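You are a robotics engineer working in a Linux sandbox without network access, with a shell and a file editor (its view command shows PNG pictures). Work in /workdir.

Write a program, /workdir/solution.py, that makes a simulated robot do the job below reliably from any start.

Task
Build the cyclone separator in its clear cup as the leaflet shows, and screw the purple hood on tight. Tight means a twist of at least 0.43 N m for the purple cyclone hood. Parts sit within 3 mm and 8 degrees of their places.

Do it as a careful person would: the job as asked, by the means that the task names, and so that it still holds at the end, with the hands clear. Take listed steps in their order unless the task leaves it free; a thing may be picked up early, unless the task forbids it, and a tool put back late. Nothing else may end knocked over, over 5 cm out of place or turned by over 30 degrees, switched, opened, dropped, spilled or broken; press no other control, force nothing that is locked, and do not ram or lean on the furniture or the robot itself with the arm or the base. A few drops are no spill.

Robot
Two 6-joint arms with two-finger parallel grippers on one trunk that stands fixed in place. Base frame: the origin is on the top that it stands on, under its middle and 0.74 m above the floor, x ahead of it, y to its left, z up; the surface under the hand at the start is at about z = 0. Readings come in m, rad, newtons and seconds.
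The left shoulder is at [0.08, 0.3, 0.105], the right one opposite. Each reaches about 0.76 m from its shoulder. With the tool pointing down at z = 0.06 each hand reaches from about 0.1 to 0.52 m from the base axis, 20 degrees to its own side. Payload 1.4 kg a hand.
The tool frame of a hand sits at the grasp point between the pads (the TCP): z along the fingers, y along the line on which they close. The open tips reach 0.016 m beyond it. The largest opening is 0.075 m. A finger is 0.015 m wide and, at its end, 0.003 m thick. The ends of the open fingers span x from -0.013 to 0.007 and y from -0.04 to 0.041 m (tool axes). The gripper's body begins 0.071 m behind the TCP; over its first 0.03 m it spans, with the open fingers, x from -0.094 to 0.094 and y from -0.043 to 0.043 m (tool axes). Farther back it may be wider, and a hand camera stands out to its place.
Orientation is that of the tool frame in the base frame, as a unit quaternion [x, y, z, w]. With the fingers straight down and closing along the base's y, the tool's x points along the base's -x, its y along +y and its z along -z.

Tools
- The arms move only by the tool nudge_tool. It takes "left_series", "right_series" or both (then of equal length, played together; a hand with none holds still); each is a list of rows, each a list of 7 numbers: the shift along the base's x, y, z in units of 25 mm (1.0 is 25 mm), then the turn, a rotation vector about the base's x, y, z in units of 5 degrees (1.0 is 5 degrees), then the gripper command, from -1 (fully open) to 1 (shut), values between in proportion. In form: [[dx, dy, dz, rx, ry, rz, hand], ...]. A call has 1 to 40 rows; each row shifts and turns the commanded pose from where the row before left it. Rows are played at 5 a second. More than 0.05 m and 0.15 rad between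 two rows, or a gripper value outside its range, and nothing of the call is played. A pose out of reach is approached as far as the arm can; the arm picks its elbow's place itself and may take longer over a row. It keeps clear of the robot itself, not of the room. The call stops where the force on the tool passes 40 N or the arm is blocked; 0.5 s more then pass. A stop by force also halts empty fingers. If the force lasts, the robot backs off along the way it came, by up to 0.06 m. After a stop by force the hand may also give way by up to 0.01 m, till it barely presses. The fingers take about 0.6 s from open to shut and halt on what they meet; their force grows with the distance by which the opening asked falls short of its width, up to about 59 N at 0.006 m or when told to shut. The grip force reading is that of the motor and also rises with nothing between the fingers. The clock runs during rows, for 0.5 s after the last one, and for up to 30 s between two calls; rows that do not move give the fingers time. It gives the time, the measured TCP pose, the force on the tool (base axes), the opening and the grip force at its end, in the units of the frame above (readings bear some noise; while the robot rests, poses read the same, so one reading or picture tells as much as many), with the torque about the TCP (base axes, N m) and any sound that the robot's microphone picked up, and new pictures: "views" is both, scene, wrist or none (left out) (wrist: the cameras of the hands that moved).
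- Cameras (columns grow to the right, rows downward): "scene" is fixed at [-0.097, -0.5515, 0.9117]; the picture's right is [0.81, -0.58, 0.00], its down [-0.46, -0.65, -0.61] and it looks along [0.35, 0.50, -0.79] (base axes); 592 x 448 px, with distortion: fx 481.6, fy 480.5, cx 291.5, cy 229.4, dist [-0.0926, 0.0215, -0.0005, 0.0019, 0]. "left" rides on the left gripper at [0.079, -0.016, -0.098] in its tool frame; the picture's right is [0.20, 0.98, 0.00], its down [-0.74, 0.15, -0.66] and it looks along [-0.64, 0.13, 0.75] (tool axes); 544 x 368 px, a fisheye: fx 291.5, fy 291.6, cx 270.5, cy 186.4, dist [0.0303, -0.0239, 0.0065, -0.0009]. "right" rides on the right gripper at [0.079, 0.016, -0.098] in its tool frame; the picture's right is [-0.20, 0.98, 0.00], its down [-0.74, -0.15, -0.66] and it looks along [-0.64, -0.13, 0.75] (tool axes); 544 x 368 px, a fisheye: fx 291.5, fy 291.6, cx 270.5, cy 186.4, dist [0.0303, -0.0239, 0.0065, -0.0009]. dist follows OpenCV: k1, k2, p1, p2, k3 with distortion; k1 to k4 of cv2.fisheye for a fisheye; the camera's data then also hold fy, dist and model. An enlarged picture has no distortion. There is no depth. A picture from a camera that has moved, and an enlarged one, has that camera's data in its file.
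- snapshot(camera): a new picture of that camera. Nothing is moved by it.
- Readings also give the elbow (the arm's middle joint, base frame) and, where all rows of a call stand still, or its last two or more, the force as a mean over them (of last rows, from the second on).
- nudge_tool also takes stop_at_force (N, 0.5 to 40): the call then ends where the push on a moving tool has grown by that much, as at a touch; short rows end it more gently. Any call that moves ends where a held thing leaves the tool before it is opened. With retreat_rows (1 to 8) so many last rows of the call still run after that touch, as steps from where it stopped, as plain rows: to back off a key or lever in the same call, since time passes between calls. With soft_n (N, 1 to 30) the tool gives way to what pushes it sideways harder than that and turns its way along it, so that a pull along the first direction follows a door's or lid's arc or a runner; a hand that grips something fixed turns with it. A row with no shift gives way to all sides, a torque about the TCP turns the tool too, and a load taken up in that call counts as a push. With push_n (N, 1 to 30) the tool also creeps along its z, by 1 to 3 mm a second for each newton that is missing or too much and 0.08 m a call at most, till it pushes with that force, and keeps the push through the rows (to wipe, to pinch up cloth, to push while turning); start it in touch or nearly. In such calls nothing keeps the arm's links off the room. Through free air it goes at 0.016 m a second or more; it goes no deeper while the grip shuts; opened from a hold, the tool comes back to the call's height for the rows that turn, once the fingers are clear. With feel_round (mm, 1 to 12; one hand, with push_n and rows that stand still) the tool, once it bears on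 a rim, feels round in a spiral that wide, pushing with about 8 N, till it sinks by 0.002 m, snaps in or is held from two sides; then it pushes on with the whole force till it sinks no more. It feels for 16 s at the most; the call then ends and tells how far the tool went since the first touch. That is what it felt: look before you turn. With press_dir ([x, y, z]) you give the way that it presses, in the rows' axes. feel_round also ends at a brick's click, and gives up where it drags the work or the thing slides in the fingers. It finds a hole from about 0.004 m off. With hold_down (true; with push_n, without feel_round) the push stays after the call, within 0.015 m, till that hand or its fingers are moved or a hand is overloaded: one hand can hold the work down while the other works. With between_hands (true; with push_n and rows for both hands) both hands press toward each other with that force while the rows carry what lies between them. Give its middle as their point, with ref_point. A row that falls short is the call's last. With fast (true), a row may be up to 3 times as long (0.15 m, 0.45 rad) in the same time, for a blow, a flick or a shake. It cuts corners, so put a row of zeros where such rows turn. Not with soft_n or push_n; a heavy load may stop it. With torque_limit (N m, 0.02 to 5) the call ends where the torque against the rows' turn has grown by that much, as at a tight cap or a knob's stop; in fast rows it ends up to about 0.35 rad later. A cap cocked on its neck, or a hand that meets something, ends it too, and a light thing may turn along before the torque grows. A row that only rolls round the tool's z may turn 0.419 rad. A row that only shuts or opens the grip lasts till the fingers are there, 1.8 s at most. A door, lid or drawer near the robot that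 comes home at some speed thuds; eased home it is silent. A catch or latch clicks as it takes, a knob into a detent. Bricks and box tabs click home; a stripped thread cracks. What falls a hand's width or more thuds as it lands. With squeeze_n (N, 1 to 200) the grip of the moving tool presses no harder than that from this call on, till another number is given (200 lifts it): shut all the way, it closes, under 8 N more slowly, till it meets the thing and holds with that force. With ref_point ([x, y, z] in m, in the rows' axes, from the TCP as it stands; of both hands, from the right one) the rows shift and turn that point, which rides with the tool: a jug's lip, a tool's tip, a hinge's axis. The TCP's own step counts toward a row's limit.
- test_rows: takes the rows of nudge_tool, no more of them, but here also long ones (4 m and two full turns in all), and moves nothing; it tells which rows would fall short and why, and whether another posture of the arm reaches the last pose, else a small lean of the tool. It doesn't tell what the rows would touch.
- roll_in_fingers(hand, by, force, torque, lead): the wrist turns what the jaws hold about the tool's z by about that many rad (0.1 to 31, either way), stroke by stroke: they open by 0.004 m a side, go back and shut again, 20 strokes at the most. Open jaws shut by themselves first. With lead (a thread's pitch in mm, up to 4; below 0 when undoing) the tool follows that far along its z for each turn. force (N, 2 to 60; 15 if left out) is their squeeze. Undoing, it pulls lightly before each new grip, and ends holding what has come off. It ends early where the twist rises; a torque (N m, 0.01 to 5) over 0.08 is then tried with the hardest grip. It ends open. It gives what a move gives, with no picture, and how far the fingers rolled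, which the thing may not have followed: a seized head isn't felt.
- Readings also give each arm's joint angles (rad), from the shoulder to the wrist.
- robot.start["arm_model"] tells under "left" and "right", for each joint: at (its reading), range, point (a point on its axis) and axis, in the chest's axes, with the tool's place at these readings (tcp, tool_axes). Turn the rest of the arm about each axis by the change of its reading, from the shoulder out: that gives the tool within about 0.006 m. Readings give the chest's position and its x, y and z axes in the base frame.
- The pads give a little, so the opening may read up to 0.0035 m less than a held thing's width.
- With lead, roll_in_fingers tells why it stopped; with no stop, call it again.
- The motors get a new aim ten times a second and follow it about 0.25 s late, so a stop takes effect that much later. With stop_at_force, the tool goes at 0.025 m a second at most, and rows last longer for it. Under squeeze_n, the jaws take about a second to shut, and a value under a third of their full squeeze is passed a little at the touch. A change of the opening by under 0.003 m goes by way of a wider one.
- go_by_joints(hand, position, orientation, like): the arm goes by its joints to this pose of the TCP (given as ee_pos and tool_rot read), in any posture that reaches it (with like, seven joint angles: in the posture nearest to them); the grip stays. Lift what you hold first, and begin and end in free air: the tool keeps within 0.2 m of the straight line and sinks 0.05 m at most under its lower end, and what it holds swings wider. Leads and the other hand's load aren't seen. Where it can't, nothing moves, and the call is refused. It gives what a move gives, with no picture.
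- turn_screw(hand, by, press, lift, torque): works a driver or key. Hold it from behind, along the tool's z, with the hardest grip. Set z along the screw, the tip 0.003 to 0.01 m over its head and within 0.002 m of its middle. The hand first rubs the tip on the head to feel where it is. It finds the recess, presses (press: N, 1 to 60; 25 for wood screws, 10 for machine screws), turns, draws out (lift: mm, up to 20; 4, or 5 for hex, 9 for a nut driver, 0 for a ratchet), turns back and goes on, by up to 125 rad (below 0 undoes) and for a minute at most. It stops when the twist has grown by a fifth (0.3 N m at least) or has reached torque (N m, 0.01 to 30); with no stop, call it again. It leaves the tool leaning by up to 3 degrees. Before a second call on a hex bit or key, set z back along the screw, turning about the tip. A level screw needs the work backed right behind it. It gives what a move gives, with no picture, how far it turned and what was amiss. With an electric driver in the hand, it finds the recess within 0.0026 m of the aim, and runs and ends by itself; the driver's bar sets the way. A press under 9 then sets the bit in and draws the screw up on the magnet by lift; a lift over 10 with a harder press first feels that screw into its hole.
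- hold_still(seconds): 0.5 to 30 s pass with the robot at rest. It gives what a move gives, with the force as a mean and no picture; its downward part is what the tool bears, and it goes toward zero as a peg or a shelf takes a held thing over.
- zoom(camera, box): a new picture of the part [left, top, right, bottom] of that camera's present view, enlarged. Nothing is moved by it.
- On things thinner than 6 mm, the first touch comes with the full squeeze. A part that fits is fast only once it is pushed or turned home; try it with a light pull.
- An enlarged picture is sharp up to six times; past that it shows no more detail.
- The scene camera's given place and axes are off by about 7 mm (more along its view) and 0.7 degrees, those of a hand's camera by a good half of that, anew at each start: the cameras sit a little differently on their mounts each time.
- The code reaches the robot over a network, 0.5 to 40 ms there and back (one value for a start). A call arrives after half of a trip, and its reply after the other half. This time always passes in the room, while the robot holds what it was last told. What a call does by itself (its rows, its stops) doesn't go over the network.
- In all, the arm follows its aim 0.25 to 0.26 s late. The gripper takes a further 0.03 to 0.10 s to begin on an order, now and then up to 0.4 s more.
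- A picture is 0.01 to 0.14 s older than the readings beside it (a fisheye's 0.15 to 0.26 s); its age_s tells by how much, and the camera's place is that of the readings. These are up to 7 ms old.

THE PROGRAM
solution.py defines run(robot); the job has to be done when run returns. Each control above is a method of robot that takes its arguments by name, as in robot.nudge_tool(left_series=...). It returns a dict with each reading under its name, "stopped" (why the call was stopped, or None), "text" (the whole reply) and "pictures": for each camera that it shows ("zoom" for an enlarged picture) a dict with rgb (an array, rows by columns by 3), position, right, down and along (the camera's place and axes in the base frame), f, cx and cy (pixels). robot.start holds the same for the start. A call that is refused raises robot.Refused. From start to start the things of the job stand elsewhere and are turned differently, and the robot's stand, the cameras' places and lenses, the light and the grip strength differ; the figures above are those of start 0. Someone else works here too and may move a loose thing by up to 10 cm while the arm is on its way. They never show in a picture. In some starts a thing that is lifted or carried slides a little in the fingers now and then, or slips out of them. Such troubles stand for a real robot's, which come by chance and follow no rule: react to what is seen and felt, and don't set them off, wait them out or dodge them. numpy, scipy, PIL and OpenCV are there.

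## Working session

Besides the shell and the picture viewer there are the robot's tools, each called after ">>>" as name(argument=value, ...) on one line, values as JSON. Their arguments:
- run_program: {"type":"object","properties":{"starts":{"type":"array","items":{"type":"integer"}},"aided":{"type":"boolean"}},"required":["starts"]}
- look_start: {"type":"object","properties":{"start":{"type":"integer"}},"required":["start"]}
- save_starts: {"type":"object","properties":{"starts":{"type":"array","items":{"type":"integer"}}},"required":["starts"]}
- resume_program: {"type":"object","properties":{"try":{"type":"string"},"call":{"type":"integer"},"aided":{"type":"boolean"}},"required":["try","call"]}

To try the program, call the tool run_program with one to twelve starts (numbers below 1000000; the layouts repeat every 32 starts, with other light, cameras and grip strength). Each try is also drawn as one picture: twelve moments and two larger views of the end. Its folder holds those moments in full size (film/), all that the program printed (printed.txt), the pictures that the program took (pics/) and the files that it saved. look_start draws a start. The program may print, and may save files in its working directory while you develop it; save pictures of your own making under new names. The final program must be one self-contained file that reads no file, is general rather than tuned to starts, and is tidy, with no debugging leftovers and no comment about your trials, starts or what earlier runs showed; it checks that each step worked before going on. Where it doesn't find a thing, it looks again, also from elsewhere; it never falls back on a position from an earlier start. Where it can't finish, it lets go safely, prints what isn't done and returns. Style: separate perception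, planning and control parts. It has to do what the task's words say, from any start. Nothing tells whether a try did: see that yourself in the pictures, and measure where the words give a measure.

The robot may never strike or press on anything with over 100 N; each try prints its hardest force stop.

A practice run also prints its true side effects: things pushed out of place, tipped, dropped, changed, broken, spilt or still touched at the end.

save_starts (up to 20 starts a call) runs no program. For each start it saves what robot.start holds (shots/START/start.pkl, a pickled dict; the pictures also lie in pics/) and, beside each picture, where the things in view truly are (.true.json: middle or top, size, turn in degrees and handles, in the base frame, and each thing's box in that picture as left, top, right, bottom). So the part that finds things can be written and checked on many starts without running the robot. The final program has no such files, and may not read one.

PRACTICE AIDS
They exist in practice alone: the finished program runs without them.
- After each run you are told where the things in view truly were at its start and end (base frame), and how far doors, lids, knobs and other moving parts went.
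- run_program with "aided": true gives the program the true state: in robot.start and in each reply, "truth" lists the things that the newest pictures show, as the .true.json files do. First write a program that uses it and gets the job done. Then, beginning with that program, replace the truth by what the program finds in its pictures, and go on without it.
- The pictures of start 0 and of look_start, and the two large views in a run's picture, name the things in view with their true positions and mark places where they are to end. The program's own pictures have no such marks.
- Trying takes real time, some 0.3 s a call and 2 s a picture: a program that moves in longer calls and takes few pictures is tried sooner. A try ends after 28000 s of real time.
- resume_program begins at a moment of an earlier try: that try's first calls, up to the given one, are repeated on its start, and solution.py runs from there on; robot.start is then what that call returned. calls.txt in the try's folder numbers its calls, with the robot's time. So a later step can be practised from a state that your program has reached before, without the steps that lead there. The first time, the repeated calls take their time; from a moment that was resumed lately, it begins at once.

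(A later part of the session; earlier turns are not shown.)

View /tmp/m.png

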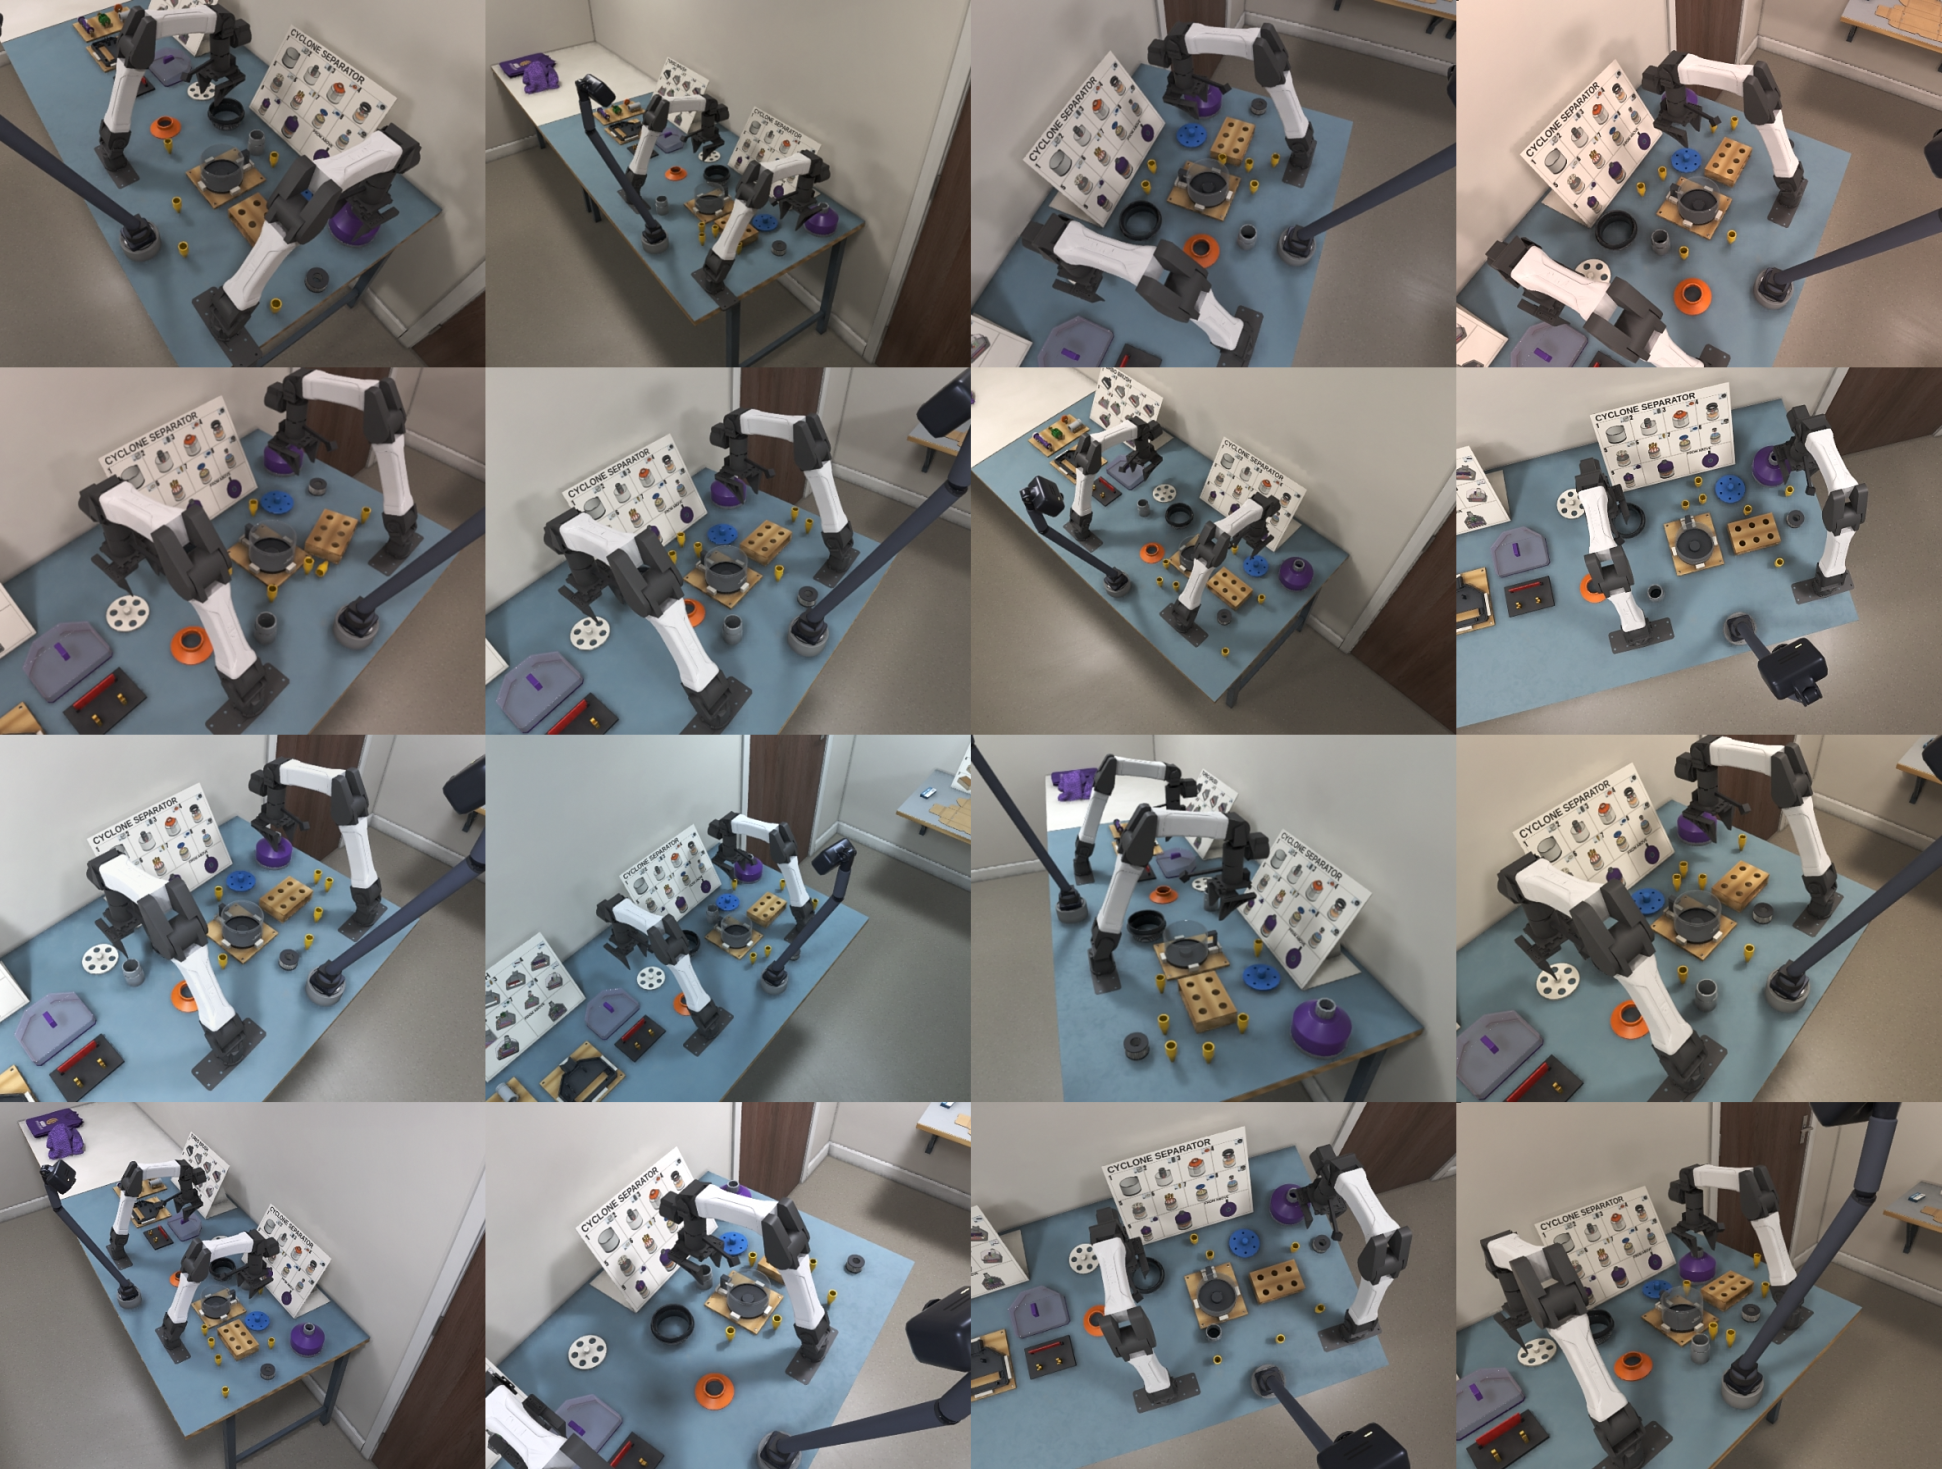

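```bash
cd /workdir; ls; ls dev runs
```

```text
dev
dump.py
mk.sh
mont.py
pics
runs
shots
solution.py
start0
dev:
base.py
cal0.py
cam.py
e1.py
e10.py
e11.py
e12.py
e13.py
e2.py
e3.py
e4.py
e5.py
e6.py
e7.py
e8.py
e9.py
exp_lib2.py
explore_lib.py
geo.py
kin.py
model0.py
shapes0.py

runs:
002_start0
003_start4
004_start0
005_start0
006_start0
007_start0
008_start0
009_start0
010_start0
011_start0
012_start0
013_start0
014_start0
015_start0
016_start0
017_start0
018_start0
019_start0
020_start0
```

```bash
cd /workdir; cat dev/kin.py dev/cam.py dev/geo.py
```

```text
import numpy as np
from scipy.spatial.transform import Rotation as Rot
SIDE={'left':1.0,'right':-1.0}
BASE_X,BASE_Y,SH_OFF,SH_Z=0.06,0.30,0.02,0.105
L1,L2,L2OFF,L3,L4,LX=0.264,0.2523,0.2402,0.074,0.1663,0.044
QLO=np.array([-2.58,-1.535,0.035,-1.5359,0.035,-2.059]); QHI=np.array([3.019,2.059,3.054,1.5359,3.1067,2.059])
def rx(a): c,s=np.cos(a),np.sin(a); return np.array([[1,0,0],[0,c,-s],[0,s,c]])
def ry(a): c,s=np.cos(a),np.sin(a); return np.array([[c,0,s],[0,1,0],[-s,0,c]])
def rz(a): c,s=np.cos(a),np.sin(a); return np.array([[c,-s,0],[s,c,0],[0,0,1]])
def q6(q): q=np.asarray(q,float); return q[[0,1,3,4,5,6]] if len(q)==7 else q
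def fk(hand,q):
    q=q6(q); s=SIDE[hand]
    R=rz(-s*q[0]); p=np.array([BASE_X,s*BASE_Y,SH_Z])+R@[SH_OFF,0,0]
    R=R@ry(q[1]); p=p+R@[0,0,L1]
    R=R@ry(q[2]); p=p+R@ry(-L2OFF)@[0,0,L2]
    R=R@ry(q[3]); p=p+R@[0,0,L3]
    R=R@rx(-s*(q[4]-np.pi/2))@rz(-s*q[5])
    return p+R@[LX,0,L4],R
def ik(hand,p,R):
    s=SIDE[hand]; w=np.asarray(p)-R@[LX,0,L4]-[BASE_X,s*BASE_Y,SH_Z]
    yaw=np.arctan2(w[1],w[0]); M=rz(-yaw)@R
    a=-np.arcsin(np.clip(M[1,2],-1,1)); th=np.arctan2(M[0,2],M[2,2])%(2*np.pi)
    N=rx(-a)@ry(-th)@M; b=np.arctan2(N[1,0],N[0,0])
    r=np.hypot(w[0],w[1])-SH_OFF-L3*np.sin(th); z=w[2]-L3*np.cos(th)
    c=(r*r+z*z-L1*L1-L2*L2)/(2*L1*L2)
    if abs(c)>1: return None
    e=np.arccos(c); q2=np.arctan2(r,z)-np.arctan2(L2*np.sin(e),L1+L2*np.cos(e))
    return np.array([-s*yaw,q2,e+L2OFF,th-q2-e-L2OFF,np.pi/2-s*a,-s*b])
def margin(q): return -1 if q is None else float(min((q-QLO).min(),(QHI-q).min()))
DOWN=np.diag([-1.,1,-1])
def ori(yaw,pitch=0.,roll=0.):
    """heading yaw, fingers pitched outward by pitch"""
    return rz(yaw)@ry(-pitch)@rx(roll)@DOWN
import cv2
class Cam:
    def __init__(s,pic,R=None,p=None):
        s.rgb=pic.get('rgb'); s.p=np.array(pic['position'],float) if p is None else p
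        if R is None:
            R=np.array([pic['right'],pic['down'],pic['along']],float).T; u,_,vt=np.linalg.svd(R); R=u@vt
        s.R=R; s.fx=pic['f']; s.fy=pic.get('fy',pic['f']); s.cx=pic['cx']; s.cy=pic['cy']
        s.model=pic.get('model','pinhole'); s.d=np.array(pic.get('dist',[0]*5),float)
    def pix(s,C):
        x,y,z=C[...,0],C[...,1],C[...,2]; d=s.d
        if s.model=='fisheye':
            r=np.hypot(x,y)+1e-12; t=np.arctan2(r,z); t2=t*t
            k=t*(1+t2*(d[0]+t2*(d[1]+t2*(d[2]+t2*d[3]))))/r; a,b=x*k,y*k
        else:
            z=np.maximum(z,1e-4); a,b=x/z,y/z
            if s.model=='radial':
                r2=a*a+b*b; k=1+r2*(d[0]+r2*(d[1]+r2*d[4]))
                a,b=a*k+2*d[2]*a*b+d[3]*(r2+2*a*a),b*k+d[2]*(r2+2*b*b)+2*d[3]*a*b
        return np.stack([s.fx*a+s.cx,s.fy*b+s.cy],-1)
    def proj(s,P): return s.pix((np.asarray(P,float)-s.p)@s.R)
    def rays_cam(s,uv):
        uv=np.asarray(uv,float); a=(uv[...,0]-s.cx)/s.fx; b=(uv[...,1]-s.cy)/s.fy; d=s.d
        if s.model=='fisheye':
            r=np.hypot(a,b)+1e-12; t=r.copy()
            for _ in range(8):
                t2=t*t; t=r/(1+t2*(d[0]+t2*(d[1]+t2*(d[2]+t2*d[3]))))
            return np.stack([a/r*np.sin(t),b/r*np.sin(t),np.cos(t)],-1)
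        x,y=a,b
        if s.model=='radial':
            for _ in range(10):
                r2=x*x+y*y; k=1+r2*(d[0]+r2*(d[1]+r2*d[4]))
                x,y=(a-2*d[2]*x*y-d[3]*(r2+2*x*x))/k,(b-d[2]*(r2+2*y*y)-2*d[3]*x*y)/k
        v=np.stack([x,y,np.ones_like(x)],-1); return v/np.linalg.norm(v,axis=-1,keepdims=True)
    def rays(s,uv): return s.rays_cam(uv)@s.R.T
    def onz(s,uv,z):
        v=s.rays(uv); return s.p+v*((z-s.p[2])/v[...,2])[...,None]
MM=0.001
def pose(R=None,p=(0,0,0)):
    T=np.eye(4); T[:3,3]=p
    if R is not None: T[:3,:3]=R
    return T
def inv(T): return pose(T[:3,:3].T,-T[:3,:3].T@T[:3,3])
def apply(T,P): return np.asarray(P)@T[:3,:3].T+T[:3,3]
def rotm(v): return cv2.Rodrigues(np.asarray(v,float))[0]
def rotv(R): return Rot.from_matrix(R).as_rotvec()
def twist(d,c):
    """shift d[:3], turn d[3:] about the point c"""
    R=rotm(d[3:]); return pose(R,c+d[:3]-R@c)

class Shape:
    """profile: (r,z[,flag]) in mm; flag 0 = no crease there. holes: (x,y,r,z0,z1). rings: extra circles (x,y,r,z)."""
    def __init__(s,profile=(),holes=(),boxes=(),rings=(),lines=(),clear=False):
        s.profile=np.array([v[:2] for v in profile],float).reshape(-1,2)*MM
        s.holes=np.array(holes,float).reshape(-1,5)*MM
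        s.boxes=np.array(boxes,float).reshape(-1,3,2)*MM
        rings=list(rings)+[(0,0,v[0],v[1]) for v in profile if v[0]>0 and len(v)==2]+[(h[0],h[1],h[2],h[4]) for h in holes]
        s.rings=np.array(rings,float).reshape(-1,4)*MM
        L=[np.array(l,float)*MM for l in lines]
        for b in s.boxes:
            for ax in range(3):
                for i in (0,1):
                    for j in (0,1):
                        e=np.zeros((2,3)); e[:,ax]=b[ax]; e[:,(ax+1)%3]=b[(ax+1)%3,i]; e[:,(ax+2)%3]=b[(ax+2)%3,j]
                        if e[:,2].max()>b[2,0]: L.append(e)
        s.lines=np.array(L).reshape(-1,2,3)
    def edges(s,eye,step,ref=None):
        """points, tangents, curve ids"""
        P,D,I=[],[],[]; k=0; cnt=[]
        def num(length,lo):
            n=ref[len(cnt)] if ref is not None else max(lo,int(length/step)); cnt.append(n); return n
        for x,y,r,z in s.rings:
            n=num(2*np.pi*r,10); a=(np.arange(n)+.5)*2*np.pi/n
            P.append(np.c_[x+r*np.cos(a),y+r*np.sin(a),np.full(n,z)]); D.append(np.c_[-np.sin(a),np.cos(a),np.zeros(n)]); I.append(np.full(n,k)); k+=1
        L=list(s.lines); rho=np.hypot(eye[0],eye[1]); az=np.arctan2(eye[1],eye[0]); ok=[True]*len(L)
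        for (r0,z0),(r1,z1) in zip(s.profile[:-1],s.profile[1:]):
            if z1-z0>0.0035:
                c=(r0+(r1-r0)/(z1-z0)*(eye[2]-z0))/rho
                for sg in (-1,1):
                    a=az+sg*np.arccos(np.clip(c,-1,1)); u=np.array([np.cos(a),np.sin(a)])
                    L.append(np.array([[*(u*r0),z0],[*(u*r1),z1]])); ok.append(abs(c)<0.95)
        for (a,b),o in zip(L,ok):
            l=np.linalg.norm(b-a); n=num(l*o,int(o)); t=(np.arange(n)+.5)/max(n,1)
            P.append(a+t[:,None]*(b-a)); D.append(np.tile((b-a)/l,(n,1))); I.append(np.full(n,k)); k+=1
        return np.vstack(P),np.vstack(D),np.concatenate(I),cnt
    def blocks(s,P,eye,eps=0.0004):
        d=eye-P; far=np.linalg.norm(d,axis=1); d=d/far[:,None]; d[np.abs(d)<1e-9]=1e-9
        hit=np.zeros(len(P),bool)
        def solid(t):
            Q=P+t[:,None]*d; m=(t>eps)&(t<far)
            for x,y,r,_,_ in s.holes: m&=np.hypot(Q[:,0]-x,Q[:,1]-y)>r
            return m,Q
        for (r0,z0),(r1,z1) in zip(s.profile[:-1],s.profile[1:]):
            if abs(z1-z0)<1e-6:
                m,Q=solid((z0-P[:,2])/d[:,2]); r=np.hypot(Q[:,0],Q[:,1]); hit|=m&(r>=min(r0,r1))&(r<=max(r0,r1))
            else:
                k=(r1-r0)/(z1-z0); r=r0+k*(P[:,2]-z0)-0.00005*np.sign(z1-z0)
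                A=d[:,0]**2+d[:,1]**2-(k*d[:,2])**2; B=P[:,0]*d[:,0]+P[:,1]*d[:,1]-r*k*d[:,2]; C=P[:,0]**2+P[:,1]**2-r*r
                disc=B*B-A*C; root=np.sqrt(np.maximum(disc,0))
                for sg in (-1,1):
                    t=(-B+sg*root)/A; z=P[:,2]+t*d[:,2]
                    hit|=(disc>0)&(t>eps)&(t<far)&(z>=min(z0,z1))&(z<=max(z0,z1))
        for b in s.boxes:
            t0=(b[:,0]+5e-5-P)/d; t1=(b[:,1]-5e-5-P)/d
            a=np.minimum(t0,t1).max(1); e=np.maximum(t0,t1).min(1); hit|=(e>a)&(e>eps)&(a<far)
        return hit

class View(Cam):
    def prep(s):
        s.T=pose(s.R,s.p); s.f32=cv2.GaussianBlur(s.rgb.astype(np.float32),(0,0),0.7); s.mask=None; return s
    def setT(s,T): s.T=T; s.R=T[:3,:3]; s.p=T[:3,3]
    def sample(s,uv): return cv2.remap(s.f32,uv[...,0].astype(np.float32),uv[...,1].astype(np.float32),cv2.INTER_CUBIC,borderMode=cv2.BORDER_REPLICATE)

def visible(view,bodies,k,px=5,occl=None):
    shape,T=bodies[k]; eye=apply(inv(T),view.p)
    step=max(px*np.linalg.norm(eye)/view.fx,0.001)
    P,D,I,cnt=shape.edges(eye,step); W=apply(T,P); uv=view.proj(W); h,w=view.rgb.shape[:2]
    m=(uv[:,0]>3)&(uv[:,0]<w-4)&(uv[:,1]>3)&(uv[:,1]<h-4)&((W-view.p)@view.R[:,2]>0.01)
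    if view.mask is not None: m[m]=~view.mask[uv[m,1].astype(int),uv[m,0].astype(int)]
    for sh,To in bodies:
        if m.any(): Ti=inv(To); m[m]=~sh.blocks(apply(Ti,W[m]),apply(Ti,view.p))
    idx=np.flatnonzero(m); t=view.proj(W[m]+D[m]@T[:3,:3].T*1e-4)-uv[m]; t/=np.linalg.norm(t,axis=1,keepdims=True)+1e-12
    return dict(P=P[m],I=I[m],idx=idx,cnt=cnt,eye=eye,step=step,uv=uv[m],n=np.c_[-t[:,1],t[:,0]])

def search(view,uv,n,w,K=4):
    """candidate edge offsets along the normals and their strengths"""
    if len(uv)==0: return np.zeros((0,K)),np.zeros((0,K))
    o=np.arange(-w-2,w+3.); t=np.c_[n[:,1],-n[:,0]]
    c=sum(view.sample(uv[:,None]+n[:,None]*o[None,:,None]+t[:,None]*a) for a in (-1.2,0,1.2))/3
    g=np.linalg.norm(c[:,2:]-c[:,:-2],axis=2); level=c[:,1:-1].mean(2)
    a,b,e=g[:,:-2],g[:,1:-1],g[:,2:]
    peak=(b>a)&(b>=e); off=o[2:-2]+0.5*(a-e)/np.minimum(a-2*b+e,-1e-6)
    st=b/(level[:,1:-1]+40); st=np.where(peak&(st>0.025),st**2/(st**2+0.08**2),0)
    j=np.argsort(-st,axis=1)[:,:K]
    return np.take_along_axis(off,j,1),np.take_along_axis(st,j,1)

def assign(r,off,st,sig):
    e=off-r[:,None]; w=st*np.exp(-0.5*(e/sig)**2); tot=w.sum(1)
    return (w*e).sum(1)/(tot+1e-12),tot/(tot+0.15)*np.minimum(1,(w*st).sum(1)/(tot+1e-12)*1.5)

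def jac(view,W,n,c):
    uv=view.proj(W); g=np.stack([((view.proj(W+1e-5*e)-uv)*n).sum(1) for e in np.eye(3)],1)/1e-5
    return np.c_[g,np.cross(W-c,g)]

def draw(view,bodies,scale=2,px=5):
    im=cv2.resize(view.rgb,None,fx=scale,fy=scale,interpolation=cv2.INTER_CUBIC).copy()
    for k in range(len(bodies)):
        for u,v in visible(view,bodies,k,px)['uv']: cv2.circle(im,(int(((u+.5)*scale-.5)*16),int(((v+.5)*scale-.5)*16)),12,(0,255,0),-1,cv2.LINE_AA,4)
    return im

def edge_maps(view,reach):
    g=cv2.GaussianBlur(view.f32,(0,0),0.8); gx=cv2.Sobel(g,cv2.CV_32F,1,0)/4; gy=cv2.Sobel(g,cv2.CV_32F,0,1)/4
    lev=g.mean(2)+40; xx,xy,yy=(gx*gx).sum(2),(gx*gy).sum(2),(gy*gy).sum(2)
    mag=(xx+yy)/lev**2; mag=mag/(mag+0.08**2); ang=0.5*np.arctan2(2*xy,xx-yy)
    k=cv2.getStructuringElement(cv2.MORPH_ELLIPSE,(2*reach+1,2*reach+1)); M=[]
    for b in range(12):
        m=cv2.GaussianBlur(cv2.dilate(mag*np.cos(ang-b*np.pi/12)**12,k),(0,0),reach*0.7)
        m=m-cv2.blur(m,(31,31))*0.7
        if view.mask is not None: m[view.mask]=0
        m[[0,-1]]=0; m[:,[0,-1]]=0; M.append(m)
    return np.array(M)
def lookup(M,uv,n):
    b=np.round(np.arctan2(n[:,1],n[:,0])/(np.pi/12)).astype(int)%12
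    return M[b,np.clip(uv[...,1]+.5,0,M.shape[1]-1).astype(int),np.clip(uv[...,0]+.5,0,M.shape[2]-1).astype(int)]
def gather(view,bodies,px):
    S=[visible(view,bodies,k,px) for k in range(len(bodies))]
    return np.vstack([apply(b[1],s['P']) for b,s in zip(bodies,S)]),np.vstack([s['uv'] for s in S]),np.vstack([s['n'] for s in S])
def coarse_cam(view,bodies,span=9,roll=6):
    W,uv,n=gather(view,bodies,10); M=edge_maps(view,3); C=(W-view.p)@view.R; best=(-1,None)
    a=np.radians(np.arange(-span,span+.1,0.75))
    for r in np.radians(np.arange(-roll,roll+.1,1.5)):
        Rs=Rot.from_rotvec([(i,j,r) for i in a for j in a]).as_matrix()
        sc=lookup(M,view.pix(C@Rs),n).mean(1); k=sc.argmax()
        if sc[k]>best[0]: best=(sc[k],Rs[k])
    view.setT(view.T@pose(best[1])); return best[0]
def fit_cam(view,bodies,widths=(12,6,3),sig=(0.02,0.05)):
    T0=view.T.copy()
    for w in widths:
        W,uv,n=gather(view,bodies,4); off,st=search(view,uv,n,w); c=view.p.copy()
        for s in np.geomspace(w/2,max(w/5,0.6),5):
            r=((view.proj(W)-uv)*n).sum(1); e,wt=assign(r,off,st,s); J=-jac(view,W,n,view.p)
            H=(J*wt[:,None]).T@J/s**2+np.diag([sig[0]**-2]*3+[sig[1]**-2]*3)
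            d=np.linalg.solve(H,J.T@(wt*e)/s**2); view.setT(twist(d,view.p)@view.T)
    return wt.mean(),np.sqrt((wt*e*e).sum()/wt.sum()),len(wt),H
```

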